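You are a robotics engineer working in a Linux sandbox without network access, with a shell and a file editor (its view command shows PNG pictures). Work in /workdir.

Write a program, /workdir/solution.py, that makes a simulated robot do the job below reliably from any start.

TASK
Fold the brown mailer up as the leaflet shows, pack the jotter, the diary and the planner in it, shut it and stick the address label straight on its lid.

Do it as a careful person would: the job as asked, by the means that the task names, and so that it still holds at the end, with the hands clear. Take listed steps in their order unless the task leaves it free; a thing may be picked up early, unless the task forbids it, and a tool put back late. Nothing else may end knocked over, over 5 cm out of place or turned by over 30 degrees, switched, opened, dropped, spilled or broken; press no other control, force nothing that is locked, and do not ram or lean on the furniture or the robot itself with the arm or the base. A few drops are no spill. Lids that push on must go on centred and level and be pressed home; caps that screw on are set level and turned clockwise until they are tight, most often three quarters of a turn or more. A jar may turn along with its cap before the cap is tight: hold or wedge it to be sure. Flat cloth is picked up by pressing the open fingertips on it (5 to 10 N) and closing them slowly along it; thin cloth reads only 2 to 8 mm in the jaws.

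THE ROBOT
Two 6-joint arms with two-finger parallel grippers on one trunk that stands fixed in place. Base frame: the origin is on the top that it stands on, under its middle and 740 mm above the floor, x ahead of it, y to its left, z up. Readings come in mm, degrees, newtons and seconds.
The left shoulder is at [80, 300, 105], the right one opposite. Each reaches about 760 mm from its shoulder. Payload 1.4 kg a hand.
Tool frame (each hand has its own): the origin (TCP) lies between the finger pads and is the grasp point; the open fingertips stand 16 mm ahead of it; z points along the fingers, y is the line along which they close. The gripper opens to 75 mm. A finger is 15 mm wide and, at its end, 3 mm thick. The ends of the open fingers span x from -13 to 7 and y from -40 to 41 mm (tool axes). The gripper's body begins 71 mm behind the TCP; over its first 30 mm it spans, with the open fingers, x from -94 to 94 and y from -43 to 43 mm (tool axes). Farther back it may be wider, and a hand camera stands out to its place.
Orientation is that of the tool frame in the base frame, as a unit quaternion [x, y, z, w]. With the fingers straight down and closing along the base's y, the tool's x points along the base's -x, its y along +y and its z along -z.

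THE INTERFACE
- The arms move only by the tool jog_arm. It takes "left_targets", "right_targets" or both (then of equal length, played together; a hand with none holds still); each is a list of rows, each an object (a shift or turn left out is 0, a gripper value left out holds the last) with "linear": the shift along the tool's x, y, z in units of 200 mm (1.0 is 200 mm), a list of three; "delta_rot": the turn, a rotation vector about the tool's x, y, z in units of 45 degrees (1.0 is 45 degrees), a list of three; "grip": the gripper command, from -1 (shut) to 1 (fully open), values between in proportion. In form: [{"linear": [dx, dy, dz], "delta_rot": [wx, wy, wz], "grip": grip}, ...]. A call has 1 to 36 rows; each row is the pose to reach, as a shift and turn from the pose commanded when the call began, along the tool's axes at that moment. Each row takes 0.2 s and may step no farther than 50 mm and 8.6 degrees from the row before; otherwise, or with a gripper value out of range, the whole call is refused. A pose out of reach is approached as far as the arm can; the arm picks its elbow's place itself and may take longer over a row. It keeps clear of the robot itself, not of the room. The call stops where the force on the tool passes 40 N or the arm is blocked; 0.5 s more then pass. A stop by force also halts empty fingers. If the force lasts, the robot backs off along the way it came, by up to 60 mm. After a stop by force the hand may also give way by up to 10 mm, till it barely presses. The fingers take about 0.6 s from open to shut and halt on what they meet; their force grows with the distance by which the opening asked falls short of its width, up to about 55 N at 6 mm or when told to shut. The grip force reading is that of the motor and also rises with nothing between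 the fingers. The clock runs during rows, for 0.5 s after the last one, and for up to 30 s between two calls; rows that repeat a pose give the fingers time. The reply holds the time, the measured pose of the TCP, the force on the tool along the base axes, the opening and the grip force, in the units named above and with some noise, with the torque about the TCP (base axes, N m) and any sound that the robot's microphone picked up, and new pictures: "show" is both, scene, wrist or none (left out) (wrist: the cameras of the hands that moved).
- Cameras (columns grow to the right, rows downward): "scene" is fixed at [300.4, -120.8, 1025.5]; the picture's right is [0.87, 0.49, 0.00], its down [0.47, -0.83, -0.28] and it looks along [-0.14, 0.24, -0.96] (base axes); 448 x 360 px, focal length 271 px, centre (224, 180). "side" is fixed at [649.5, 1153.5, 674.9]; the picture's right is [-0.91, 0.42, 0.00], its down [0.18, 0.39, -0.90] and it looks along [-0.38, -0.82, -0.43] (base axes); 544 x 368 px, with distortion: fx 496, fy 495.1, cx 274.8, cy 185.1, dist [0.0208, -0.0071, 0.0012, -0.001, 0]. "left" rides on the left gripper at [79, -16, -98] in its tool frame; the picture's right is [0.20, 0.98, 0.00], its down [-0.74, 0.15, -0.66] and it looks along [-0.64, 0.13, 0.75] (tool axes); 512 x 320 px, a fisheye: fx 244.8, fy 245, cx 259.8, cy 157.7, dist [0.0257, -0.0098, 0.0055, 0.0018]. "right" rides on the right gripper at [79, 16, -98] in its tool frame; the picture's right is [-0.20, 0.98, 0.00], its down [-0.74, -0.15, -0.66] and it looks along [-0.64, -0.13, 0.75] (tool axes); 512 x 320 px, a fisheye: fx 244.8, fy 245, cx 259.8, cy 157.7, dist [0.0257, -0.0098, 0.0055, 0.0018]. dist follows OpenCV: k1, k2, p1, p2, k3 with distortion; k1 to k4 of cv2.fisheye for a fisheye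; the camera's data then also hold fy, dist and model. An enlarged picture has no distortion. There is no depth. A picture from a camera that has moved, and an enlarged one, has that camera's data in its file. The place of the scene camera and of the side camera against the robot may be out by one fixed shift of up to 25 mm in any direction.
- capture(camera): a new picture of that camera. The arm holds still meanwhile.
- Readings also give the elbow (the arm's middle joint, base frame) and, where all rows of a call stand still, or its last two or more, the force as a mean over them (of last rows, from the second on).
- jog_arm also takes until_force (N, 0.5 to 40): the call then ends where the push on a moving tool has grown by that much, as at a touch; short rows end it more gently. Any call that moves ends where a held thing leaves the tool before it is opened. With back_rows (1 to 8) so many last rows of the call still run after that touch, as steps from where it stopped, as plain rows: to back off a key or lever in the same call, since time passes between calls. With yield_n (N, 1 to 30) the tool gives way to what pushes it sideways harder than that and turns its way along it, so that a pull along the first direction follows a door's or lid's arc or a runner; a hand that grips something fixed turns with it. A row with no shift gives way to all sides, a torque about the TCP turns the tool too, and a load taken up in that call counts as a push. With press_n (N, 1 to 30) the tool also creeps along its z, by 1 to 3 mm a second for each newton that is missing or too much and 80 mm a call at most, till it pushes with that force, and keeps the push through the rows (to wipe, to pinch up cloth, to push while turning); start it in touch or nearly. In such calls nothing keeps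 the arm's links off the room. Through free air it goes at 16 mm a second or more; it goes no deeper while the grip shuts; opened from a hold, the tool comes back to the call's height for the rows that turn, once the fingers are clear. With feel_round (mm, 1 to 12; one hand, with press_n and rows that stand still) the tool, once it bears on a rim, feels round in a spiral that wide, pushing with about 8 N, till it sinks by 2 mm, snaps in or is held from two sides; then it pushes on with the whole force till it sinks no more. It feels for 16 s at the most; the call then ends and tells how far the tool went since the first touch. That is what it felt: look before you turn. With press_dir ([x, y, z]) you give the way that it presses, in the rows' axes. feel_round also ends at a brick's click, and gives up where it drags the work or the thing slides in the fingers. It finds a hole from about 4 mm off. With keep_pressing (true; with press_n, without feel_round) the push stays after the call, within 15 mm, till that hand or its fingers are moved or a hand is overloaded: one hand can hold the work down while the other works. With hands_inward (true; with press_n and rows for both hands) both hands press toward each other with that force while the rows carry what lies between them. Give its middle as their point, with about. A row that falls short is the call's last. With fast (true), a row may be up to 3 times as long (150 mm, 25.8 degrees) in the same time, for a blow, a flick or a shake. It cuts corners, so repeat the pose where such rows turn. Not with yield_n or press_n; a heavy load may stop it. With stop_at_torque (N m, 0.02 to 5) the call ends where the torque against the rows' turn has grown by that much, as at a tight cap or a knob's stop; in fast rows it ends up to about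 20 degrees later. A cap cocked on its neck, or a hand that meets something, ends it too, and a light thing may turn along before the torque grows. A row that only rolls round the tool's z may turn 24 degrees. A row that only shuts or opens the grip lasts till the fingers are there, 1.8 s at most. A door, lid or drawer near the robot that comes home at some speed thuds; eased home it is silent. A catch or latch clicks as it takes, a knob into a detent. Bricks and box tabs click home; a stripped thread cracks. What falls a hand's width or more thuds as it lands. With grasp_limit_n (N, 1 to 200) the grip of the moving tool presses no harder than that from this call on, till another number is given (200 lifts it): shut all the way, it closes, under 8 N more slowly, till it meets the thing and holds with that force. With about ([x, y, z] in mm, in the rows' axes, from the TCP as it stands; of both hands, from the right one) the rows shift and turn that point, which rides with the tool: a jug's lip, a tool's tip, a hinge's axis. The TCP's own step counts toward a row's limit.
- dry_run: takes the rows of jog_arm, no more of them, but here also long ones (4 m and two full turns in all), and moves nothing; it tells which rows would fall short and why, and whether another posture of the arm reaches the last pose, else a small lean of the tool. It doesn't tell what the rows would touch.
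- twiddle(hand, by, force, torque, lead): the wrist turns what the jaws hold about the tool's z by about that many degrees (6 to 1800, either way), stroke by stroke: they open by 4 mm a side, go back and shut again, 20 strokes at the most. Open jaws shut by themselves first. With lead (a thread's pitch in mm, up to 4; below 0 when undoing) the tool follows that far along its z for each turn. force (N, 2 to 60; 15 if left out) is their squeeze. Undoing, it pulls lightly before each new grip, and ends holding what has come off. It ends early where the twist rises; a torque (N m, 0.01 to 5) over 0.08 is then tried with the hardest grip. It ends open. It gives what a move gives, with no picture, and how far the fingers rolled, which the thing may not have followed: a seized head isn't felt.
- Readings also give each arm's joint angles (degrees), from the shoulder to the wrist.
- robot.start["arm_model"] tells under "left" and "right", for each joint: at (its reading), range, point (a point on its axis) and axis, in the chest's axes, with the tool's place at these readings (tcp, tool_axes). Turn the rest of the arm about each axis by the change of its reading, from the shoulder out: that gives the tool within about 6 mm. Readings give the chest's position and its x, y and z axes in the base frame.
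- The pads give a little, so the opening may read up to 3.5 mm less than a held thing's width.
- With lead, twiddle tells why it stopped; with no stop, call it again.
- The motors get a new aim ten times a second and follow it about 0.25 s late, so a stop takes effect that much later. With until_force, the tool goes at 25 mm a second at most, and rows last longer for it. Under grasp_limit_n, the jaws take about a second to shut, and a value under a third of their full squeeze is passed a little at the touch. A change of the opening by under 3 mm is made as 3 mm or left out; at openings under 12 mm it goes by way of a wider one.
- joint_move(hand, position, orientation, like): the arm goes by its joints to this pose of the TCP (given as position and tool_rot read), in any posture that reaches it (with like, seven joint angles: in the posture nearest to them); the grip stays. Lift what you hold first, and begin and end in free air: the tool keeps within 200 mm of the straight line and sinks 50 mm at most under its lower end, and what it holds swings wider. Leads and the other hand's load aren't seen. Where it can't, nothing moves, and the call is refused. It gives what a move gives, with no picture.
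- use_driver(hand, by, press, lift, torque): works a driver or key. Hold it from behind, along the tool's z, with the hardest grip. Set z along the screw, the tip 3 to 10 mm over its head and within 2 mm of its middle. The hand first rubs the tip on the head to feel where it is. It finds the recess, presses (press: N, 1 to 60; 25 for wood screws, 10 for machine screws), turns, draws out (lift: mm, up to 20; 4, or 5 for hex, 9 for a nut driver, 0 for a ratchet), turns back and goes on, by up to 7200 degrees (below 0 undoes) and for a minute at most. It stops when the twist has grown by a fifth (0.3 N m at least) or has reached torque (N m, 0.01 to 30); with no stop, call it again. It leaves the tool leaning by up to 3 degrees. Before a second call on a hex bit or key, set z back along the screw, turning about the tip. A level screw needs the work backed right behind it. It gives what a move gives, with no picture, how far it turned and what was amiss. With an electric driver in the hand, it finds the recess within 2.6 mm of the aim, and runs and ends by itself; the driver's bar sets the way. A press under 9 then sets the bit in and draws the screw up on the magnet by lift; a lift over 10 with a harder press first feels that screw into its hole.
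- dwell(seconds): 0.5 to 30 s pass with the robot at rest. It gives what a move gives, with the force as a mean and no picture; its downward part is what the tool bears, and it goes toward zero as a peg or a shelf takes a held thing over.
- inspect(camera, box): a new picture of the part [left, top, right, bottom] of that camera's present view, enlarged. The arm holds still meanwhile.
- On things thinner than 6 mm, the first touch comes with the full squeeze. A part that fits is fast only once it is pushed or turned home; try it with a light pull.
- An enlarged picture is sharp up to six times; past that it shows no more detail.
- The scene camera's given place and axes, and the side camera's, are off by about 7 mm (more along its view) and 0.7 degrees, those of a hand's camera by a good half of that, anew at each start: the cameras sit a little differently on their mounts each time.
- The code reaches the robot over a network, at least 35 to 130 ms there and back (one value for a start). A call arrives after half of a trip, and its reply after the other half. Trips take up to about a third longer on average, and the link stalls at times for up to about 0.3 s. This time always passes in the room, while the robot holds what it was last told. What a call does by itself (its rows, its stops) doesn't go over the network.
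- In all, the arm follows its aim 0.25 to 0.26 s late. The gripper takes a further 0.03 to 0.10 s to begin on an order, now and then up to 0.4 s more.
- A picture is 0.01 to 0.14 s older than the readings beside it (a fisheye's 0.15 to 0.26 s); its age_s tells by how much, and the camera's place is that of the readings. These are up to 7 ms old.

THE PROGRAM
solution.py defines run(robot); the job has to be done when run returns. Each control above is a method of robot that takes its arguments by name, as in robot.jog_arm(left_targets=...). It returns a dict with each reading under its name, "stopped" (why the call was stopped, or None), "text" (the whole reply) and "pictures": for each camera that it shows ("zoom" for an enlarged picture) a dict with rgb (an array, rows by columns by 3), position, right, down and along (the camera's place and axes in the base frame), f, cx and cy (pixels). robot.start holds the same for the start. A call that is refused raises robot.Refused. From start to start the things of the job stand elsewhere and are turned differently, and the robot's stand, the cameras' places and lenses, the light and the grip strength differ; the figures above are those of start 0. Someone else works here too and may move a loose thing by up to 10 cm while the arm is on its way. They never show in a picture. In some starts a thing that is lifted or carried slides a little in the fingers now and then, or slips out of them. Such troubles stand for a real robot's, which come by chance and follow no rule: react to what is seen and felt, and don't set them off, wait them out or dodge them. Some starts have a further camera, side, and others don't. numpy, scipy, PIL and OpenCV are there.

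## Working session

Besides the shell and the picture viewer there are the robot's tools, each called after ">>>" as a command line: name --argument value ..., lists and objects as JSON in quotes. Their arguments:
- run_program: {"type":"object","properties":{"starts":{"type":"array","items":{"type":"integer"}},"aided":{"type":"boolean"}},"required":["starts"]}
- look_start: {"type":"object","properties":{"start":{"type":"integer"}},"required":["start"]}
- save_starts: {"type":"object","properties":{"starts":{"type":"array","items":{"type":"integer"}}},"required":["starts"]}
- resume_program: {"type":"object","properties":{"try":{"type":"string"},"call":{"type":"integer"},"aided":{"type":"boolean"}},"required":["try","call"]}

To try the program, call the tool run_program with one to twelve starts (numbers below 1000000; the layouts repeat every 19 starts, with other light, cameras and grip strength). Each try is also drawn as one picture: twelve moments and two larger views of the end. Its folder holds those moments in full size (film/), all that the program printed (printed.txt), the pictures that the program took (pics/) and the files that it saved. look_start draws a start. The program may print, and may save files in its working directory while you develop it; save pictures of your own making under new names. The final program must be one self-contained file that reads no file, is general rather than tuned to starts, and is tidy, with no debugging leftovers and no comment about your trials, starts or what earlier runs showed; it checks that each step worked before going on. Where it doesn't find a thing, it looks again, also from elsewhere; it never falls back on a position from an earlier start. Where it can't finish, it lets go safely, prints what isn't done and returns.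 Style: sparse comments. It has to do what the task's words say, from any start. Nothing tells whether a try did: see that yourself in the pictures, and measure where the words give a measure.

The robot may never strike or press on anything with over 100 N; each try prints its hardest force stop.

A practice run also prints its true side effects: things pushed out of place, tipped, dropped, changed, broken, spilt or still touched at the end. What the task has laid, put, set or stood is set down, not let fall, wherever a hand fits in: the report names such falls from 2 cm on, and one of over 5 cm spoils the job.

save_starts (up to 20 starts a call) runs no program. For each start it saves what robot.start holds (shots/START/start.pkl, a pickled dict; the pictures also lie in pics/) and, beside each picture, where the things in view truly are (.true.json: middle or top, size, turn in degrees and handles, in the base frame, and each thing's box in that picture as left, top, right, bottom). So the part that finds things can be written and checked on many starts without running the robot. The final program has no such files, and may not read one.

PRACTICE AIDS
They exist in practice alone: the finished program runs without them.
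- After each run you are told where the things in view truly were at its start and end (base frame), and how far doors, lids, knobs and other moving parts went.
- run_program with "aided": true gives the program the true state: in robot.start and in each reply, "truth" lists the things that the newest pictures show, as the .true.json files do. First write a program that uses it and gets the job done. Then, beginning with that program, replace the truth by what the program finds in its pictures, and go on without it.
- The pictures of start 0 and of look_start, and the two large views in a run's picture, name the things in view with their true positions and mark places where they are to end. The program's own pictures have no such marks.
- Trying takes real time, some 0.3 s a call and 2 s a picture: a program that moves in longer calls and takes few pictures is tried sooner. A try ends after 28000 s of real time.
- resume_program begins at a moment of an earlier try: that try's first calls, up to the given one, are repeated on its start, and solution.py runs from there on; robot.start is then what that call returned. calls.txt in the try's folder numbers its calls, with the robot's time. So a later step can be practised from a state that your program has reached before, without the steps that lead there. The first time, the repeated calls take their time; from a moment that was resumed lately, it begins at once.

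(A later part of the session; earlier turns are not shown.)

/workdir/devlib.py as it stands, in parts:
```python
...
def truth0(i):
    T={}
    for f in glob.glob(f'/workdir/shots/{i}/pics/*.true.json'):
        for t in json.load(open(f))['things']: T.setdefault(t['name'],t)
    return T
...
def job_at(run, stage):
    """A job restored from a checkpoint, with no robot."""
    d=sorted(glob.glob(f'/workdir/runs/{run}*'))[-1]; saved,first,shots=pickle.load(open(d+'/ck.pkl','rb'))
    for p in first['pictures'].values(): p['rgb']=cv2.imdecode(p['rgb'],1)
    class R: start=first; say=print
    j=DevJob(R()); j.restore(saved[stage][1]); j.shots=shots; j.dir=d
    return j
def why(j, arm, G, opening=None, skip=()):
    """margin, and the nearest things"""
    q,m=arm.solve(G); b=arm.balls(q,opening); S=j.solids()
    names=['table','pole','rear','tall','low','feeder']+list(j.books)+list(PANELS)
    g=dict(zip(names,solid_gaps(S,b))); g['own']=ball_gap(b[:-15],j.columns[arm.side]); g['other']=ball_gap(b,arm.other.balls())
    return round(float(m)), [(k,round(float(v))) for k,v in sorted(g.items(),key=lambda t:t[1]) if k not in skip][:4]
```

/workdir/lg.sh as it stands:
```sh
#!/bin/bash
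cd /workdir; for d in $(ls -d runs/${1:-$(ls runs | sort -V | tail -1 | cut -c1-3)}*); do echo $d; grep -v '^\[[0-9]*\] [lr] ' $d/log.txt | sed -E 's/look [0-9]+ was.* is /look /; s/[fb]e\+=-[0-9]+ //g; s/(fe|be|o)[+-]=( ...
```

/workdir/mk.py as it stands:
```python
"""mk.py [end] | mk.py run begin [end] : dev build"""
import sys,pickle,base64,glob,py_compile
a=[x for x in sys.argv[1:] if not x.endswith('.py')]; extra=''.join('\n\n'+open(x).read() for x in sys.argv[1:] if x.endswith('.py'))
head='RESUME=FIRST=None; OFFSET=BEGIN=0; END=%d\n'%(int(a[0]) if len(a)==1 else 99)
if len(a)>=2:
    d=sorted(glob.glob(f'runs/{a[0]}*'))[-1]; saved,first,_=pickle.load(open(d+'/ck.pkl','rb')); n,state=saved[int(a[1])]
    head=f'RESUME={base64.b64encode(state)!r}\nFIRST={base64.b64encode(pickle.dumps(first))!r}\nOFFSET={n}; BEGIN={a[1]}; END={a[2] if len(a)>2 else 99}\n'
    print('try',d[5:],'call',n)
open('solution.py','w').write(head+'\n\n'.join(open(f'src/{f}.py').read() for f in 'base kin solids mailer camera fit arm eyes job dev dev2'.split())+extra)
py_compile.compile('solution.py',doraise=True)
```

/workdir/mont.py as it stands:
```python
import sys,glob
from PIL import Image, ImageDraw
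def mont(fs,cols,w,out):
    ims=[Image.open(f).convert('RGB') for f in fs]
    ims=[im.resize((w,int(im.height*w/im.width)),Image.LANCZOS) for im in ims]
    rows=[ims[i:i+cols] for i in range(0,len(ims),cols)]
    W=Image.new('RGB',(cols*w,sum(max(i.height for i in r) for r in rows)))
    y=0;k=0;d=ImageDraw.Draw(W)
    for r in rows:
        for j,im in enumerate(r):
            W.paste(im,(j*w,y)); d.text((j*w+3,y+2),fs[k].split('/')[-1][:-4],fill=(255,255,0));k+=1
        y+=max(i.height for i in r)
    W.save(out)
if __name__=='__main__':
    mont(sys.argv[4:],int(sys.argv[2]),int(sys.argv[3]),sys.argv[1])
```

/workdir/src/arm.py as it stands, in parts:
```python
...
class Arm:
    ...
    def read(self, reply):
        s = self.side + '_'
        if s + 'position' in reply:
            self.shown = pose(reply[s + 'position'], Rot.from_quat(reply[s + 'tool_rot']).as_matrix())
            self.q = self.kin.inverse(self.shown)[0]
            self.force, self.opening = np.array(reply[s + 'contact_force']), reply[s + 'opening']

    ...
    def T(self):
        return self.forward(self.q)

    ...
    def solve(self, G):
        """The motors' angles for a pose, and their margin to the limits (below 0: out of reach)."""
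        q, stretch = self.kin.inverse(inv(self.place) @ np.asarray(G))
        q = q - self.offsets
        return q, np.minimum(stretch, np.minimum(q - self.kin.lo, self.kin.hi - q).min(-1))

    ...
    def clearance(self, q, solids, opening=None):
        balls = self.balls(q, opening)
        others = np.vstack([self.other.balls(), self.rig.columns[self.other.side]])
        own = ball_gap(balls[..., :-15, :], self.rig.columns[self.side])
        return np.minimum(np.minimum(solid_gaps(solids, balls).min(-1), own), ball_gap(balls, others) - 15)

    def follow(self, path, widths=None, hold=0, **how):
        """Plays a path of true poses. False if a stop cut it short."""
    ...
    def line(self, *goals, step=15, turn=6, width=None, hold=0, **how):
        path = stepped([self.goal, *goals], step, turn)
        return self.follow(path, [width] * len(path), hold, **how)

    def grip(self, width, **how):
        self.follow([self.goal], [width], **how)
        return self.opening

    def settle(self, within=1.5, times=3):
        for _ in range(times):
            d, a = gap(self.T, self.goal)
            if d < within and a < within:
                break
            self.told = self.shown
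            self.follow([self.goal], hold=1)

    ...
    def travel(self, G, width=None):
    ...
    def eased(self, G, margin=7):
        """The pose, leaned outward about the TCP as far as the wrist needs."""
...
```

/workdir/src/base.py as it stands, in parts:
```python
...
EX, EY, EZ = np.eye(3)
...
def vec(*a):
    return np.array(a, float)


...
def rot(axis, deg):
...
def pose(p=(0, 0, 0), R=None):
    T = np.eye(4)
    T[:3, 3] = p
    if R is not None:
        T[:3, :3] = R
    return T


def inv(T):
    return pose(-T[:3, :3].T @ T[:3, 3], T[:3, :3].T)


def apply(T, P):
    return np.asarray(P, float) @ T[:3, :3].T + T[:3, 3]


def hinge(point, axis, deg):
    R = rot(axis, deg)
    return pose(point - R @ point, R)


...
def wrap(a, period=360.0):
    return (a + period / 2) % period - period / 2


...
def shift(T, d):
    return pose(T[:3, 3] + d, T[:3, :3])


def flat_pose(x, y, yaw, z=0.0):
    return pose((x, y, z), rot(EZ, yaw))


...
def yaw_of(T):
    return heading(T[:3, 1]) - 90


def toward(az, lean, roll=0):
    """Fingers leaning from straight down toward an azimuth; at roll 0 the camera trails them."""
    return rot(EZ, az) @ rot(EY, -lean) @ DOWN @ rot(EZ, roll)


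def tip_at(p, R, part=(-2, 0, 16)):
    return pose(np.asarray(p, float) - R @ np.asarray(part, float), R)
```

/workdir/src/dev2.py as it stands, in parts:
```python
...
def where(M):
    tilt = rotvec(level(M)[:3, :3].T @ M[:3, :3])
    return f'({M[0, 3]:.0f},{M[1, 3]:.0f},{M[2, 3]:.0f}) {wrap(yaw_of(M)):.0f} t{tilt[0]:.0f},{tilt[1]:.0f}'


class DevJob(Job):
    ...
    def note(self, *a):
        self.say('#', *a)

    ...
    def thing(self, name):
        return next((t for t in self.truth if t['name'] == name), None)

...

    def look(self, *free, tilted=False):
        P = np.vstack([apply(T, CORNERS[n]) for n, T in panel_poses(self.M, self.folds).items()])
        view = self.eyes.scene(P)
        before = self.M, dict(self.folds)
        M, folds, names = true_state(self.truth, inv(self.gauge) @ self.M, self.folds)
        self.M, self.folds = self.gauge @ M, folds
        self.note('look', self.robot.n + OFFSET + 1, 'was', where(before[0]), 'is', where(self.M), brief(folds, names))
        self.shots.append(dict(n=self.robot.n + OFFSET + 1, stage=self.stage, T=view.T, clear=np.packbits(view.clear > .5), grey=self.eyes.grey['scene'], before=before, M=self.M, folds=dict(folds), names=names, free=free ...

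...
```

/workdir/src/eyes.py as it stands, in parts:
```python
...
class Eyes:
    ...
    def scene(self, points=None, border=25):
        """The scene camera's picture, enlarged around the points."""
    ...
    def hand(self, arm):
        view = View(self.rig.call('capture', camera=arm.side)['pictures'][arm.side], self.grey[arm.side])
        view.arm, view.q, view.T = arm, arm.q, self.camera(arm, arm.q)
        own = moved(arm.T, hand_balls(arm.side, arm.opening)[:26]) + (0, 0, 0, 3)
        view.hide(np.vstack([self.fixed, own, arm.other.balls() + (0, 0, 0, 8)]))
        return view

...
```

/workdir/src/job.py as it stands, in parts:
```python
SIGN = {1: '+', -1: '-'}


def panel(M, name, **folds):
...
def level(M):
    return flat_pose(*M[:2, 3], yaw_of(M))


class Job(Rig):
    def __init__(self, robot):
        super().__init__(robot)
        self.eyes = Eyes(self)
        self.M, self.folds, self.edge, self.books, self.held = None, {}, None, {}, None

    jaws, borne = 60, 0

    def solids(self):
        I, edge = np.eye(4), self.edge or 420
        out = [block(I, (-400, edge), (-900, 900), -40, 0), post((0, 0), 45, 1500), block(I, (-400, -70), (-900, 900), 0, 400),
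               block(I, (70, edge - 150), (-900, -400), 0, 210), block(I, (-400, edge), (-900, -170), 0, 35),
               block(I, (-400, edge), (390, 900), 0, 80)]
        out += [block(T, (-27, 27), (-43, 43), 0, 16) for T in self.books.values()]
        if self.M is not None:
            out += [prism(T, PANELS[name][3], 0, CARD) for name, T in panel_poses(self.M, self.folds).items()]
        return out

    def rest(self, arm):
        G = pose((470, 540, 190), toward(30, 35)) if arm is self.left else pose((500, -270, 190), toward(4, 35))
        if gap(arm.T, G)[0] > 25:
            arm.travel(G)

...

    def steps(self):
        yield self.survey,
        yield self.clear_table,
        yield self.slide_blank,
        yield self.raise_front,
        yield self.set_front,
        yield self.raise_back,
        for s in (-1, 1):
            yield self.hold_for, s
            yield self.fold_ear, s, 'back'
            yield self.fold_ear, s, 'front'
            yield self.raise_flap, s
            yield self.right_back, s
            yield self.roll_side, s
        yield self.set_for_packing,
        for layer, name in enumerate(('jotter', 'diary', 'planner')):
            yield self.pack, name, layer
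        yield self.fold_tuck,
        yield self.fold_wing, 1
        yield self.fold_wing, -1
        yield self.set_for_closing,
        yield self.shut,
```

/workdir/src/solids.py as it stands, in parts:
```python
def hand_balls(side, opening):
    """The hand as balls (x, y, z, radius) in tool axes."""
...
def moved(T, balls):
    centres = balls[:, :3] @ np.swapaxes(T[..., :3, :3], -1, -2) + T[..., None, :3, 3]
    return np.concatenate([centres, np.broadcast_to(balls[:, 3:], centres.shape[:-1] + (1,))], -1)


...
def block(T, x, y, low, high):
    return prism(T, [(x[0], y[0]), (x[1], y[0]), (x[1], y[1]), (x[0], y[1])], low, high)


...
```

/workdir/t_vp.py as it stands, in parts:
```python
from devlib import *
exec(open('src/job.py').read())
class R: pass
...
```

```bash
cd /workdir && python3 - <<'E'
s=open('src/job.py').read()
s=s.replace("""    jaws, borne = 60, 0
""","""    jaws, borne, label = 60, 0, None
""")
s=s.replace("""               block(I, (-400, edge), (390, 900), 0, 80)]
""","""               block(I, (-400, edge), (390, 900), 0, 80) if self.label is None else block(self.label, (-103, 17), (-59, 59), -75, 0)]
""")
s=s.replace("""    def steps(self):
""","""    def room(self, arm, path, opening):
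        \"\"\"How far a path keeps from the joints' limits and from all but the mailer.\"\"\"
        q, margin = arm.solve(path)
        return min(2 * margin.min(), arm.clearance(q, self.solids()[:6], opening).min())

    def label_grasp(self):
        \"\"\"The flattest pinch of the label's free corner: the fingers' azimuth, and the hand's pose on the label.\"\"\"
        def worth(az, dip):
            G = self.label @ label_pinch(az, dip)
            return min(self.room(self.left, [G @ pose((0, 0, -35)), G, shift(G, (20, 0, 70))], 24), 3) * 10 - dip - az / 10

        return max(((az, dip) for az in range(80, 151, 5) for dip in range(10, 31, 3)), key=lambda p: worth(*p))

    def turn_box(self):
        \"\"\"Pushes the shut box round to where the left hand can lay the label on it.\"\"\"
        self.find_label()
        arm, az = self.left, self.label_grasp()[0]
        self.note('grasp', self.label_grasp())
        for _ in range(5):
            self.look()
            M, turn = level(self.M), wrap(142 - 0.83 * az - yaw_of(self.M))
            if abs(turn) < 6:
                return
            s = np.sign(turn)
            places = [M @ flat_pose(16, 0, 0)] + [M @ hinge(vec(0, -s * 45, 0), EZ, a) for a in np.linspace(0, turn, 8)]
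            ways = [[T @ tip_at((64, s * 80, 45), toward(180, 12, roll)) for T in places] for roll in (90, 135, 180, -135, -90)]
            path = max(ways, key=lambda way: self.room(arm, way + [shift(way[-1], (0, 0, 45))], 0))
            arm.travel(arm.eased(shift(path[0], (0, 0, 45))), 0)
            arm.line(*path, step=8, hold=2)
            self.M = places[-1]
            away = shift(path[-1], 14 * self.M[:3, 0])
            arm.line(away, arm.eased(shift(away, (0, 0, 50))))

    def pick_label(self):
        arm = self.left
        self.find_label()
        self.pinch = az, dip = self.label_grasp()
        G = self.label @ label_pinch(az, dip)
        arm.travel(G @ pose((0, 0, -35)), 24)
        arm.line(G, step=8)
        arm.settle()
        arm.grip(0)
        arm.line(shift(G, (0, 0, 20)), step=3)
        arm.line(shift(G, (20, 0, 70)), step=5)

    def steps(self):
""")
s=s.replace("""        yield self.shut,""","""        yield self.shut,
        yield self.turn_box,
        yield self.pick_label,""")
s=s.replace("""class Job(Rig):""","""def label_pinch(az, dip, height=0.0):
    return tip_at((33, -18, height), toward(az, 90 - dip, 90), (-2, 0, 10))


class Job(Rig):""")
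open('src/job.py','w').write(s)
s=open('src/dev2.py').read()
s=s.replace("""    def look(self""","""    def find_label(self):
        self.eyes.scene()
        t = self.thing('address label')
        self.label = self.gauge @ flat_pose(*t['centre'][:2], t['yaw'] - 90, 75)

    def look(self""")
open('src/dev2.py','w').write(s)
E
cat > /tmp/s1.py <<'E'
from devlib import *
j=job_at('054',27)
j.books={}
j.M=None
import time
for i in range(19):
    t=truth0(i).get('address label')
    if not t: print(i,'none'); continue
    j.label=flat_pose(*t['centre'][:2],t['yaw']-90,75)
    t0=time.time(); az,dip=j.label_grasp(); G=j.label@label_pinch(az,dip)
    print(i,where(j.label),az,dip,round(j.room(j.left,[G @ pose((0, 0, -35)), G, shift(G, (20, 0, 70))],24),1),why(j,j.left,G,24),round(time.time()-t0,2))
E
python3 - < /tmp/s1.py
```

```text
0 (49,506,75) 1 t0,0 140 28 -4.7 (22, [('own', -5), ('feeder', 10), ('table', 56), ('rear', 109)]) 0.13
1 (217,475,75) 17 t0,0 85 13 3.1 (18, [('feeder', 3), ('table', 45), ('own', 58), ('rear', 141)]) 0.11
2 (236,465,75) 10 t0,0 85 10 2.8 (15, [('feeder', 3), ('table', 41), ('own', 59), ('rear', 143)]) 0.1
3 (224,481,75) 17 t0,0 85 13 3.1 (17, [('feeder', 3), ('table', 45), ('own', 67), ('rear', 141)]) 0.11
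4 (235,454,75) -7 t0,0 85 10 3.2 (12, [('feeder', 3), ('own', 25), ('table', 41), ('rear', 117)]) 0.11
5 (176,510,75) 21 t0,0 85 10 3.2 (12, [('feeder', 3), ('table', 41), ('own', 44), ('rear', 131)]) 0.11
6 (332,460,75) -5 t0,0 85 10 3.2 (13, [('feeder', 3), ('table', 41), ('own', 122), ('rear', 136)]) 0.12
7 (135,531,75) -6 t0,0 115 10 3.9 (12, [('feeder', 10), ('own', 16), ('table', 41), ('rear', 119)]) 0.11
8 (156,511,75) 1 t0,0 105 10 9.6 (13, [('feeder', 10), ('own', 19), ('table', 41), ('rear', 129)]) 0.11
9 (253,509,75) -5 t0,0 85 10 3.2 (18, [('feeder', 3), ('table', 41), ('own', 69), ('rear', 118)]) 0.11
10 (281,514,75) 0 t0,0 85 10 3.2 (16, [('feeder', 3), ('table', 41), ('own', 101), ('rear', 127)]) 0.11
11 (305,462,75) -11 t0,0 85 10 3.2 (15, [('feeder', 3), ('table', 41), ('own', 87), ('rear', 124)]) 0.11
12 (141,469,75) -30 t0,0 145 28 -10.5 (15, [('own', -11), ('feeder', 9), ('table', 56), ('rear', 116)]) 0.11
13 (215,479,75) 15 t0,0 85 10 3.2 (15, [('feeder', 3), ('table', 41), ('own', 54), ('rear', 142)]) 0.11
14 (192,459,75) 28 t0,0 80 22 -0.0 (19, [('feeder', 0), ('own', 44), ('table', 55), ('rear', 132)]) 0.11
15 (121,635,75) 11 t0,0 85 10 3.2 (11, [('feeder', 3), ('table', 41), ('rear', 114), ('own', 122)]) 0.11
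16 (317,451,75) -12 t0,0 85 10 3.2 (14, [('feeder', 3), ('table', 41), ('own', 94), ('rear', 126)]) 0.11
17 (240,514,75) 0 t0,0 85 10 3.2 (16, [('feeder', 3), ('table', 41), ('own', 67), ('rear', 118)]) 0.11
18 (65,536,75) 14 t0,0 115 10 8.4 (13, [('feeder', 10), ('own', 16), ('table', 41), ('rear', 122)]) 0.11
```

```bash
cd /workdir && cat > exp/l2.py <<'E'
def lay(self):
    arm, az = self.left, self.pinch[0]
    def see(tag, hand=False):
        self.eyes.scene(apply(self.M, [(-80, -80, 60), (80, 80, 90)]), 5)
        t = self.thing('address label')
        if hand:
            self.eyes.hand(arm)
        if t:
            self.note(tag, apply(inv(Lt) @ self.gauge, t['centre']), wrap(t['yaw'] - 90 - yaw_of(inv(self.gauge) @ Lt)), t['tilt'], t['size'], t['foot_top_z'])
    self.look()
    Lt = level(self.M) @ flat_pose(0, 0, 180, 68)
    arm.travel(Lt @ label_pinch(az, 28, 55))
    arm.settle()
    see('hover', True)
    arm.line(Lt @ label_pinch(az, 28, 25), step=5)
    see('25')
    arm.line(Lt @ label_pinch(az, 28, 15), step=3)
    see('15')
    arm.line(Lt @ label_pinch(az, 28, 7), step=3)
    see('7', True)
_steps = Job.steps
def steps(self):
    yield from _steps(self)
    yield self.lay,
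Job.lay, Job.steps = lay, steps
E
python3 mk.py 052 27 exp/l2.py
```

```text
try 052_start1 call 425
```

>>> resume_program --try "052_start1" --call 425 --aided true

```text
start 1: the program ran to its end; ended at 1197 s after 34 calls; force stops 0; side effects: order label is still touched; picture: runs/055_start1/film.png
truly, at the start (base frame, mm): brown mailer middle [240.0, 153.0, 2.0], turned 84.0 degrees; jotter middle [303.0, -129.0, 8.0], turned 105.0 degrees; brown mailer inside top [236.0, 154.0, 3.0], turned 84.0 degrees; diary middle [193.0, -196.0, 8.0], turned 93.0 degrees; planner middle [83.0, -112.0, 8.0], turned 106.0 degrees; address label middle [217.0, 475.0, 75.0], turned 107.0 degrees; brown mailer right front ear middle [341.0, 265.0, 2.0], turned to -0.0 degrees (shut 90.0, open 0.0); spare roller middle [258.0, -350.0, 17.0], turned 90.0 degrees; brown mailer right wall top middle [256.0, 319.0, 2.0], turned to 0.0 degrees (shut 90.0, open 0.0); brown mailer right outer wall middle [253.0, 284.0, 2.0], turned to -0.0 degrees (shut 90.0, open 0.0); brown mailer right inner wall middle [259.0, 354.0, 2.0], turned to 0.0 degrees (shut 90.0, open 0.0); brown mailer front wall middle [331.0, 144.0, 2.0], turned to 0.0 degrees (shut 90.0, open 0.0); brown mailer right back ear middle [162.0, 283.0, 2.0], turned to 0.0 degrees (shut 90.0, open 0.0); nylon spacer middle [198.0, -500.0, 122.0], turned 90.0 degrees; rubber roller middle [198.0, -500.0, 145.0], turned 90.0 degrees; worn roller middle [198.0, -500.0, 99.0], turned 90.0 degrees
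truly, at the end (base frame, mm): brown mailer middle [233.0, 84.0, 2.0], turned 155.0 degrees; address label middle [231.0, 88.0, 77.0], turned -25.0 degrees; brown mailer lid middle [233.0, 84.0, 64.0], turned to 91.0 degrees (shut 90.0, open 0.0); brown mailer back wall middle [209.0, 31.0, 34.0], turned to 91.2 degrees (shut 90.0, open 0.0); brown mailer right lid wing middle [159.0, 118.0, 41.0], turned to 103.0 degrees (shut 90.0, open 0.0); brown mailer right wall top middle [147.0, 124.0, 67.0], turned to 82.8 degrees (shut 90.0, open 0.0); brown mailer right inner wall middle [150.0, 123.0, 35.0], turned to 96.5 degrees (shut 90.0, open 0.0); brown mailer right outer wall middle [144.0, 125.0, 34.0], turned to 89.6 degrees (shut 90.0, open 0.0); brown mailer tuck flap middle [257.0, 135.0, 33.0], turned to 88.6 degrees (shut 90.0, open 0.0); brown mailer right front ear middle [161.0, 154.0, 33.0], turned to 89.5 degrees (shut 90.0, open 0.0); brown mailer front wall middle [258.0, 138.0, 34.0], turned to 89.2 degrees (shut 90.0, open 0.0); brown mailer left lid wing middle [307.0, 49.0, 41.0], turned to 103.0 degrees (shut 90.0, open 0.0); brown mailer left wall top middle [320.0, 44.0, 67.0], turned to 77.4 degrees (shut 90.0, open 0.0); brown mailer left inner wall middle [316.0, 46.0, 36.0], turned to 101.8 degrees (shut 90.0, open 0.0); brown mailer left outer wall middle [323.0, 43.0, 34.0], turned to 89.7 degrees (shut 90.0, open 0.0); spare roller middle [258.0, -350.0, 17.0], turned 90.0 degrees
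truly, parts that move: brown mailer right front ear turns from 90 (shut) to 0 (open) degrees: -0 at the start, -0 to 89.5 on the way, 89.5 at the end; brown mailer right wall top turns from 90 (shut) to 0 (open) degrees: 0 at the start, 0 to 82.8 on the way, 82.8 at the end; brown mailer right outer wall turns from 90 (shut) to 0 (open) degrees: -0 at the start, -0 to 89.6 on the way, 89.6 at the end; brown mailer right inner wall turns from 90 (shut) to 0 (open) degrees: 0 at the start, 0 to 96.5 on the way, 96.5 at the end; brown mailer front wall turns from 90 (shut) to 0 (open) degrees: 0 at the start, 0 to 89.2 on the way, 89.2 at the end; brown mailer right back ear turns from 90 (shut) to 0 (open) degrees: 0 at the start, 0 to 0 on the way, 0 at the end; brown mailer lid turns from 90 (shut) to 0 (open) degrees: 91.1 at the start, 91 to 91.1 on the way, 91 at the end; brown mailer tuck flap turns from 90 (shut) to 0 (open) degrees: 88.5 at the start, 88.5 to 88.6 on the way, 88.6 at the end
```

```bash
cd /workdir && ./lg.sh; ls runs/055*/pics | tr '\n' ' '
```

```text
runs/055_start1
[425] #### stage 27 turn_box
[426] # grasp (85, 13)
[427] # look (292,146,0) 24 t0,0 f=88 b=91 w+=103 w-=103 l=91 tk=88
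[432] # look (243,107,0) 56 t-0,0 f=89 b=91 w+=103 w-=103 l=91 tk=89
[436] # look (233,92,0) 66 t-0,0 f=89 b=91 w+=103 w-=103 l=91 tk=89
[436] #### stage 28 pick_label
[445] #### stage 29 lay
[446] # look (233,92,0) 66 t-0,-0 f=89 b=91 w+=103 l=91 tk=89
[452] # hover [-1.3, -6.4, 51.0] -0.2 25 [58.0, 80.0, 0.0] [105.0, 134.0]
[454] # 25 [-3.5, -6.3, 21.0] -0.2 25 [58.0, 80.0, 0.0] [75.0, 104.0]
[456] # 15 [-2.6, -5.9, 11.0] 0.8 26 [58.0, 80.0, 0.0] [64.0, 94.0]
[459] # 7 [-2.5, -3.6, 9.0] -0.2 26 [58.0, 80.0, 0.0] [65.0, 88.0]
491_zoom.json 491_zoom.png 492_scene.json 492_scene.png 493_zoom.json 493_zoom.png 498_zoom.json 498_zoom.png 502_zoom.json 502_zoom.png 503_scene.json 503_scene.png 512_zoom.json 512_zoom.png 517_zoom.json 517_zoom.png 518_left.json 518_left.png 520_zoom.json 520_zoom.png 522_zoom.json 522_zoom.png 524_zoom.json 524_zoom.png 525_left.json 525_left.png 
```

```bash
cd /workdir && python3 mont.py v/a.png 3 600 runs/055*/pics/{517_zoom,518_left,520_zoom,522_zoom,524_zoom,525_left}.png; tail -12 runs/055*/log.txt | cut -c1-200
```

```text
[446] # look 447 was (233,92,0) 66 t-0,0 is (233,92,0) 66 t-0,-0 i+=96 fe+=90 t+=83 o+=90 f=89 b=91 w+=103 l=91 tk=89
[447] l 1188.4 [207, 84, 129] e [11, 9, 1] 4 F [-1, -3, 1] o 0.0 
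[448] l 1189.9 [198, 76, 129] e [3, 1, 1] 0 F [1, -1, -1] o 0.0 
[449] l 1190.8 [195, 74, 128] e [-1, -1, 0] 0 F [1, 1, 0] o 0.0 
[450] l 1191.8 [196, 75, 129] e [0, 0, 1] 0 F [-2, -1, 0] o 0.0 
[452] # hover [-1.3, -6.4, 51.0] -0.2 25 [58.0, 80.0, 0.0] [105.0, 134.0]
[453] l 1193.9 [197, 77, 99] e [1, 2, 1] 0 F [-1, 0, 2] o 0.0 
[454] # 25 [-3.5, -6.3, 21.0] -0.2 25 [58.0, 80.0, 0.0] [75.0, 104.0]
[455] l 1195.3 [197, 75, 88] e [1, 0, 0] 0 F [0, 1, 2] o 0.0 
[456] # 15 [-2.6, -5.9, 11.0] 0.8 26 [58.0, 80.0, 0.0] [64.0, 94.0]
[457] l 1196.5 [197, 75, 80] e [1, 0, 1] 0 F [0, 1, 2] o 0.0 
[459] # 7 [-2.5, -3.6, 9.0] -0.2 26 [58.0, 80.0, 0.0] [65.0, 88.0]
```

View /workdir/v/a.png

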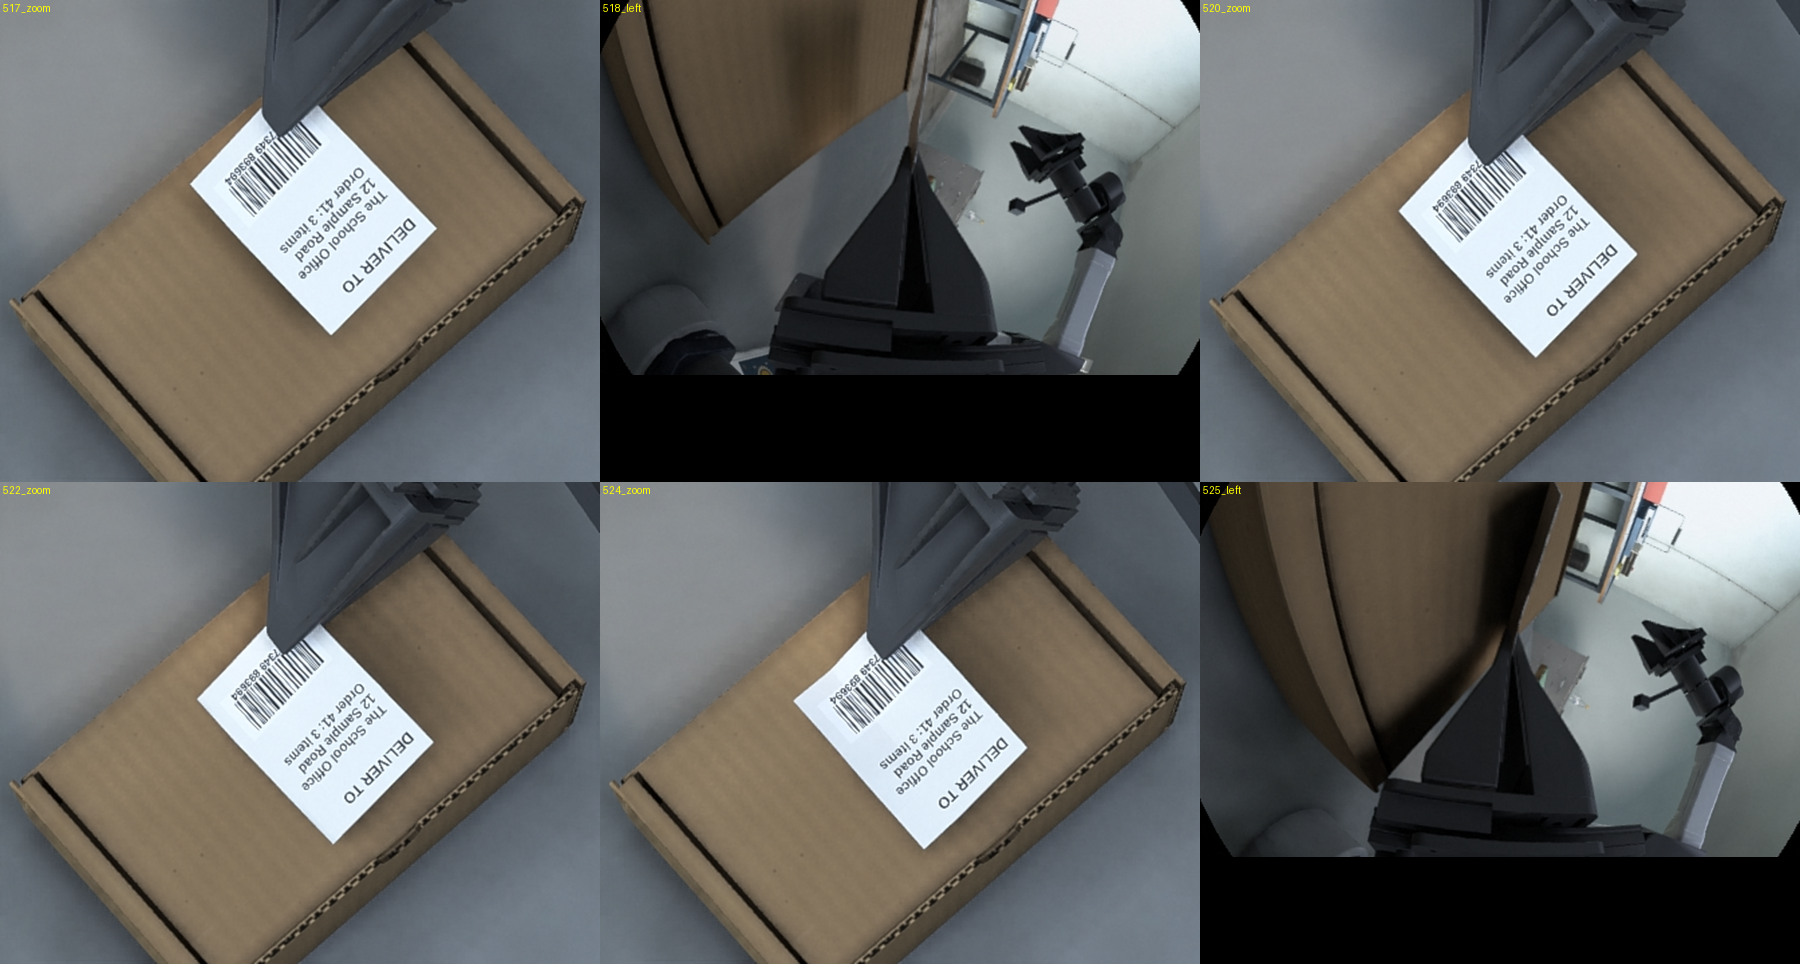

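```bash
cd /workdir && python3 - <<'E'
s=open('src/job.py').read()
a=s.index("    def turn_box"); b=s.index("    def pick_label")
s=s[:a]+'''    def turn_box(self):
        """Pushes the shut box round to where the left hand can lay the label on it."""
        self.find_label()
        arm, az = self.left, self.label_grasp()[0]

        def turned(a):
            return level(self.M) @ hinge(vec(0, -113 * np.sign(a), 0), EZ, a)

        def worth(a):
            G = turned(a) @ LABEL_PLACE @ label_pinch(az, 28, 8)
            return min(self.room(arm, [G, G @ pose((0, 0, -30)), shift(G, (0, 0, 45))], 12), 20) - abs(a) / 5

        for _ in range(5):
            self.look()
            turn = max(range(-60, 61, 3), key=worth)
            self.note('turn', turn, worth(turn), worth(0))
            if worth(0) > worth(turn) - 6:
                return
            places = [level(self.M) @ flat_pose(16, 0, 0)] + [turned(a) for a in np.linspace(0, turn + 3 * np.sign(turn), 8)]
            ways = [[T @ tip_at((64, np.sign(turn) * 80, 45), toward(180, 12, roll)) for T in places] for roll in (90, 135, 180, -135, -90)]
            path = max(ways, key=lambda way: self.room(arm, way + [shift(way[-1], (0, 0, 45))], 0))
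            arm.travel(arm.eased(shift(path[0], (0, 0, 45))), 0)
            arm.line(*path, step=8, hold=2)
            self.M = places[-1]
            away = shift(path[-1], 14 * self.M[:3, 0])
            arm.line(away, arm.eased(shift(away, (0, 0, 50))))

'''+s[b:]
s=s.replace("""SIGN = {1: '+', -1: '-'}
""","""SIGN = {1: '+', -1: '-'}
LABEL_PLACE = flat_pose(0, 0, 180, 65.5)
""")
open('src/job.py','w').write(s)
E
cat > /tmp/s1.py <<'E'
from devlib import *
j=job_at('055',30)
j.books={}
Lt=level(j.M)@LABEL_PLACE
print(where(j.M), j.left.T[:3,3])
arm=j.right
res=[]
for x,y in ((-15,10),(0,15),(10,15)):
  res=[]
  for az in range(0,360,15):
    for lean in (15,30,45,55):
        for roll in range(-180,180,45):
            G=tip_at(apply(Lt,(x,y,0)),toward(az,lean,roll))
            r=j.room(arm,[G,G@pose((0,0,-30))],0)
            lid=moved(G,hand_balls('right',0)[[*range(1,7),*range(8,32)]]); lid=(lid[:,2]-lid[:,3]).min()-68
            res.append((round(min(r,lid+5),1),az,lean,roll,round(r),round(lid)))
  print(x,y,sorted(res)[::-1][:8])
E
python3 - < /tmp/s1.py
```

```text
(233,92,0) 66 t-0,-0 [196.7  75.3  80.4]
-15 10 [(np.float64(11.9), 120, 15, 0, 16, 7), (np.float64(11.9), 105, 15, 0, 19, 7), (np.float64(11.9), 90, 15, 0, 18, 7), (np.float64(11.9), 75, 15, 0, 15, 7), (np.float64(11.9), 60, 15, 0, 14, 7), (np.float64(11.0), 135, 30, 0, 21, 6), (np.float64(11.0), 120, 30, 0, 19, 6), (np.float64(11.0), 120, 15, 45, 24, 6)]
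0 15 [(np.float64(11.2), 60, 15, 0, 11, 7), (np.float64(11.0), 135, 30, 0, 14, 6), (np.float64(11.0), 135, 15, 45, 15, 6), (np.float64(11.0), 120, 30, 0, 12, 6), (np.float64(11.0), 120, 15, 45, 15, 6), (np.float64(11.0), 105, 15, 45, 15, 6), (np.float64(11.0), 90, 15, 45, 14, 6), (np.float64(10.9), 75, 15, 0, 11, 7)]
10 15 [(np.float64(10.2), 150, 30, 0, 10, 6), (np.float64(10.0), 120, 15, 90, 10, 5), (np.float64(9.9), 135, 15, 90, 10, 5), (np.float64(9.8), 150, 15, -180, 10, 5), (np.float64(9.6), 135, 15, 135, 11, 5), (np.float64(9.6), 120, 15, 135, 10, 5), (np.float64(9.4), 135, 15, -180, 9, 5), (np.float64(9.3), 135, 30, 45, 10, 4)]
```

```bash
cd /workdir && cat > exp/l3.py <<'E'
def release(self):
    arm, other, az = self.left, self.right, self.pinch[0]
    def see(tag, hand=False):
        self.eyes.scene(apply(self.M, [(-80, -80, 60), (80, 80, 90)]), 5)
        t = self.thing('address label')
        if hand:
            self.eyes.hand(arm)
        if t:
            self.note(tag, apply(inv(Lt) @ self.gauge, t['centre']), wrap(t['yaw'] - 90 - yaw_of(inv(self.gauge) @ Lt)), t['tilt'], t['size'], t['foot_top_z'], {k: v for k, v in t.items() if k not in ('centre', 'yaw', 'tilt', 'size', 'foot_top_z', 'name', 'box')})
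    Lt = level(self.M) @ LABEL_PLACE
    ways = [tip_at(apply(Lt, (-12, 10, 0)), toward(a, lean, roll)) for a in range(60, 151, 15) for lean in (15, 30) for roll in (0, 45)]
    P = max(ways, key=lambda G: self.room(other, [G, G @ pose((0, 0, -35))], 0))
    other.travel(P @ pose((0, 0, -40)), 0)
    other.line(shift(P, (0, 0, 2)), step=5)
    other.follow([other.goal] * 6, press_n=5, keep_pressing=True)
    see('pressed', True)
    arm.line(Lt @ label_pinch(az, 28, 12), width=12, hold=3)
    see('open', True)
    out = Lt[:3, :3] @ rot(EZ, az) @ -EX
    arm.line(shift(arm.goal, 12 * out), step=2)
    see('out12', True)
    arm.line(shift(arm.goal, 18 * out), step=3)
    see('out30', True)
    arm.line(shift(arm.goal, (0, 0, 40)))
    other.told = other.shown
    other.line(shift(other.T, (0, 0, 40)))
    self.rest(arm)
    see('clear')
_steps = Job.steps
def steps(self):
    yield from _steps(self)
    yield self.rest, self.right
    yield self.release,
Job.release, Job.steps = release, steps
E
sed -i 's/    yield self.rest, self.right\n//' exp/l3.py; python3 mk.py 055 30 exp/l3.py
```

```text
try 055_start1 call 459
```

>>> resume_program --try "055_start1" --call 459 --aided true

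```text
start 1: the program ran to its end; ended at 1238 s after 22 calls; force stops 0; side effects: none; picture: runs/056_start1/film.png
truly, at the start (base frame, mm): brown mailer middle [240.0, 153.0, 2.0], turned 84.0 degrees; jotter middle [303.0, -129.0, 8.0], turned 105.0 degrees; brown mailer inside top [236.0, 154.0, 3.0], turned 84.0 degrees; diary middle [193.0, -196.0, 8.0], turned 93.0 degrees; planner middle [83.0, -112.0, 8.0], turned 106.0 degrees; address label middle [217.0, 475.0, 75.0], turned 107.0 degrees; brown mailer right front ear middle [341.0, 265.0, 2.0], turned to -0.0 degrees (shut 90.0, open 0.0); spare roller middle [258.0, -350.0, 17.0], turned 90.0 degrees; brown mailer right wall top middle [256.0, 319.0, 2.0], turned to 0.0 degrees (shut 90.0, open 0.0); brown mailer right outer wall middle [253.0, 284.0, 2.0], turned to -0.0 degrees (shut 90.0, open 0.0); brown mailer right inner wall middle [259.0, 354.0, 2.0], turned to 0.0 degrees (shut 90.0, open 0.0); brown mailer front wall middle [331.0, 144.0, 2.0], turned to 0.0 degrees (shut 90.0, open 0.0); brown mailer right back ear middle [162.0, 283.0, 2.0], turned to 0.0 degrees (shut 90.0, open 0.0); nylon spacer middle [198.0, -500.0, 122.0], turned 90.0 degrees; rubber roller middle [198.0, -500.0, 145.0], turned 90.0 degrees; worn roller middle [198.0, -500.0, 99.0], turned 90.0 degrees
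truly, at the end (base frame, mm): brown mailer middle [233.0, 84.0, 2.0], turned 155.0 degrees; address label middle [227.0, 90.0, 66.0], turned -24.0 degrees; brown mailer lid middle [233.0, 84.0, 64.0], turned to 91.1 degrees (shut 90.0, open 0.0); brown mailer left wall top middle [320.0, 44.0, 67.0], turned to 77.4 degrees (shut 90.0, open 0.0); brown mailer tuck flap middle [257.0, 135.0, 33.0], turned to 88.5 degrees (shut 90.0, open 0.0); brown mailer front wall middle [258.0, 138.0, 34.0], turned to 89.2 degrees (shut 90.0, open 0.0); brown mailer left lid wing middle [307.0, 49.0, 41.0], turned to 103.0 degrees (shut 90.0, open 0.0); brown mailer back wall middle [209.0, 31.0, 34.0], turned to 91.2 degrees (shut 90.0, open 0.0); brown mailer left inner wall middle [316.0, 46.0, 36.0], turned to 101.8 degrees (shut 90.0, open 0.0); brown mailer left outer wall middle [323.0, 43.0, 34.0], turned to 89.7 degrees (shut 90.0, open 0.0); brown mailer right wall top middle [147.0, 124.0, 67.0], turned to 82.8 degrees (shut 90.0, open 0.0); brown mailer right lid wing middle [159.0, 118.0, 41.0], turned to 103.0 degrees (shut 90.0, open 0.0); brown mailer right inner wall middle [150.0, 123.0, 35.0], turned to 96.5 degrees (shut 90.0, open 0.0); brown mailer right outer wall middle [144.0, 126.0, 34.0], turned to 89.6 degrees (shut 90.0, open 0.0); brown mailer right front ear middle [161.0, 154.0, 33.0], turned to 89.5 degrees (shut 90.0, open 0.0); label feeder middle [176.0, 462.0, 38.0], turned 107.0 degrees
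truly, parts that move: brown mailer right front ear turns from 90 (shut) to 0 (open) degrees: -0 at the start, -0 to 89.5 on the way, 89.5 at the end; brown mailer right wall top turns from 90 (shut) to 0 (open) degrees: 0 at the start, 0 to 82.8 on the way, 82.8 at the end; brown mailer right outer wall turns from 90 (shut) to 0 (open) degrees: -0 at the start, -0 to 89.6 on the way, 89.6 at the end; brown mailer right inner wall turns from 90 (shut) to 0 (open) degrees: 0 at the start, 0 to 96.5 on the way, 96.5 at the end; brown mailer front wall turns from 90 (shut) to 0 (open) degrees: 0 at the start, 0 to 89.2 on the way, 89.2 at the end; brown mailer right back ear turns from 90 (shut) to 0 (open) degrees: 0 at the start, 0 to 0 on the way, 0 at the end; brown mailer lid turns from 90 (shut) to 0 (open) degrees: 91.1 at the start, 90.9 to 91.1 on the way, 91.1 at the end; brown mailer tuck flap turns from 90 (shut) to 0 (open) degrees: 88.5 at the start, 88.5 to 88.7 on the way, 88.5 at the end
```

```bash
cd /workdir && cat runs/056*/log.txt | cut -c1-250; python3 mont.py v/a.png 4 480 $(ls runs/056*/pics/*.png)
```

```text
[459] #### stage 30 release
[460] r 1198.0 [500, -269, 190] e [0, 1, 0] 0 F [1, 0, 1] o 0.0 
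[461] r 1202.8 [265, 75, 113] e [-1, -2, 0] 0 F [2, 1, 1] o 0.0 
[462] r 1204.9 [253, 89, 83] e [1, -2, 2] 0 F [-2, -3, 2] o 0.0 
[463] r 1206.7 [252, 89, 83] e [0, -2, 2] 0 F [4, 2, 6] o 0.0 
[465] # pressed [-3.0, -5.0, 9.5] -0.2 25 [58.0, 80.0, 0.0] [64.0, 86.0] {}
[466] l 1208.2 [197, 75, 83] e [1, 0, 0] 0 F [1, 0, -2] o 12.2 
[468] # open [-3.5, -6.3, 9.5] 0.8 13 [58.0, 80.0, 0.0] [64.0, 86.0] {}
[469] l 1210.5 [186, 81, 83] e [1, 0, 1] 0 F [3, 2, 0] o 12.2 
[471] # out12 [-3.1, -7.2, 6.5] 0.8 9 [58.0, 80.0, 0.0] [64.0, 80.0] {}
[472] l 1212.5 [170, 89, 82] e [1, 0, 0] 0 F [0, -2, 0] o 12.2 
[474] # out30 [-3.1, -7.2, 3.5] 0.8 9 [58.0, 80.0, 0.0] [64.0, 74.0] {}
[475] l 1213.8 [170, 91, 121] e [0, 1, -1] 0 F [1, -1, -2] o 12.2 
[476] r 1214.9 [250, 91, 117] e [-1, 1, -5] 0 F [0, 1, 0] o 0.0 
[477] l 1227.3 [203, 112, 433] e [-267, -428, 243] 104 F [-2, 1, -2] o 12.2 
[478] l 1235.1 [477, 522, 202] e [7, -18, 12] 4 F [-3, -2, -2] o 12.2 
[479] l 1236.6 [470, 539, 193] e [0, -1, 3] 1 F [-2, -1, 0] o 12.2 
[480] l 1237.6 [469, 540, 190] e [-1, 0, 0] 1 F [1, 0, 2] o 12.2 
[481] # clear [-2.7, -8.1, 0.5] 0.8 2 [58.0, 80.0, 0.0] [64.0, 68.0] {}
```

View /workdir/v/a.png

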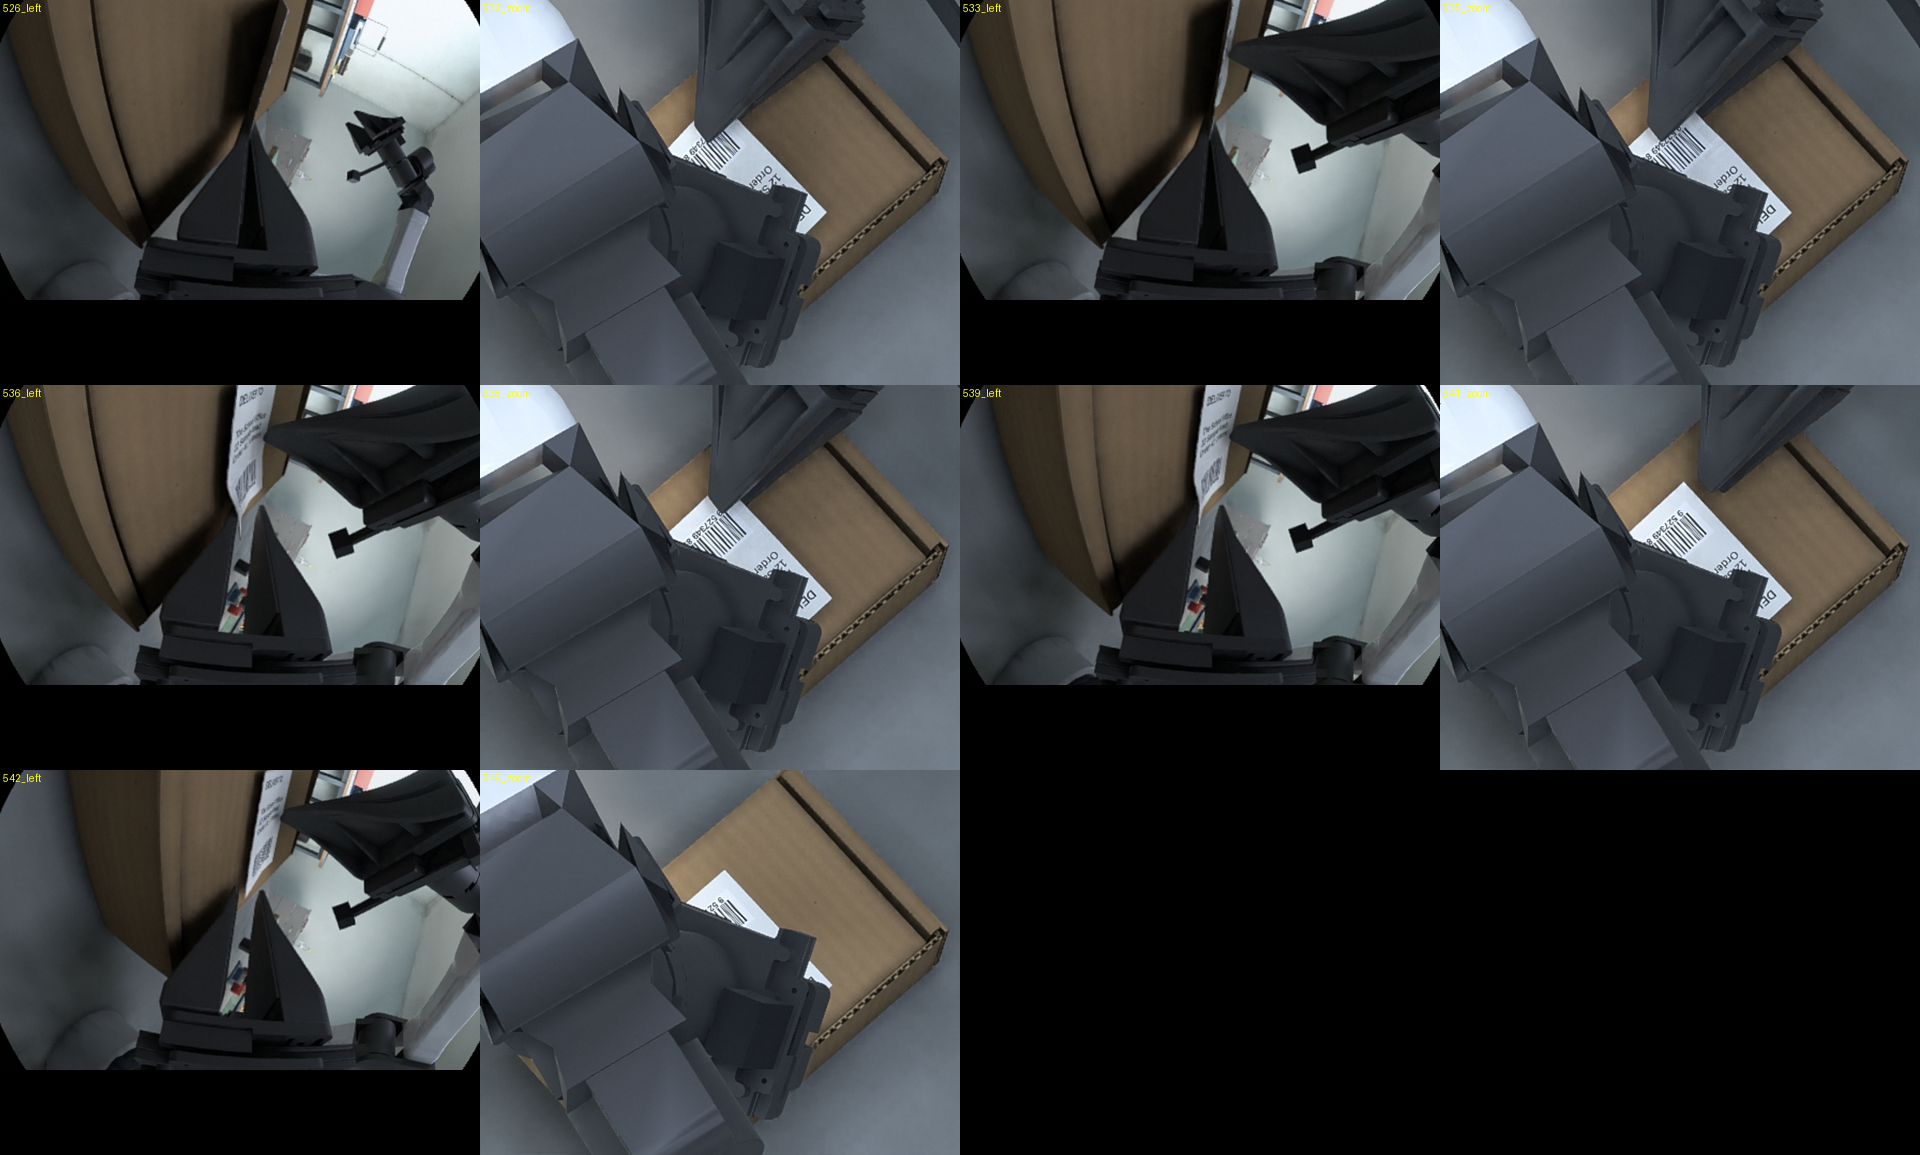

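```bash
cd /workdir && python3 - <<'E'
s=open('src/job.py').read()
a=s.index("    def steps(self)")
s=s[:a]+'''    def dab(self, arm, P, **how):
        arm.line(shift(P, (0, 0, 7)), shift(P, (0, 0, 1)), step=8)
        arm.follow([arm.goal] * 6, press_n=5, **how)
        arm.told = arm.shown

    def lay_label(self):
        """The right fingertips hold the label down while the left finger slides out from under it."""
        arm, other, az = self.left, self.right, self.pinch[0]
        self.look()
        L = level(self.M) @ LABEL_PLACE
        ahead = L[:3, :3] @ rot(EZ, az) @ EX
        G = shift(L @ label_pinch(az, 28, 9), 7 * ahead)
        arm.travel(shift(G, (0, 0, 45)))
        arm.settle()
        arm.line(G, step=4)
        ways = [tip_at(apply(L, (-12, 12, 0)), toward(a, lean, roll)) for a in range(60, 151, 15) for lean in (15, 30) for roll in (0, 45)]
        P = max(ways, key=lambda P: self.room(other, [P, P @ pose((0, 0, -35))], 0))
        other.travel(P @ pose((0, 0, -40)), 0)
        self.dab(other, P, keep_pressing=True)
        arm.line(shift(G, (0, 0, 3)), width=12, hold=3)
        arm.line(shift(arm.goal, -30 * ahead), step=3)
        arm.line(shift(arm.goal, (0, 0, 40)))
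        other.line(shift(P, (0, 0, 30)))
        self.rest(arm)
        self.rest(other)

    def press_label(self):
        arm = self.right
        self.look()
        L = level(self.M) @ LABEL_PLACE
        spots = [tip_at(apply(L, (x, y * (-1) ** i, 0)), toward(60, 15)) for i, x in enumerate(np.linspace(-34, 34, 5)) for y in (24, 8, -8, -24)]
        arm.travel(shift(spots[0], (0, 0, 35)), 0)
        for P in spots:
            self.dab(arm, P)
            arm.goal = shift(P, (0, 0, 7))
        arm.line(shift(arm.goal, (0, 0, 35)))
        self.rest(arm)
        self.look()

'''+s[a:]
s=s.replace("""        yield self.pick_label,""","""        yield self.pick_label,
        yield self.lay_label,
        yield self.press_label,""")
s=s.replace("""        arm.line(shift(P, (0, 0, 7)), shift(P, (0, 0, 1)), step=8)
""","""        arm.line(arm.goal, shift(P, (0, 0, 7)), shift(P, (0, 0, 1)), step=8)
""")
open('src/job.py','w').write(s)
E
python3 mk.py 052 27
```

```text
try 052_start1 call 425
```

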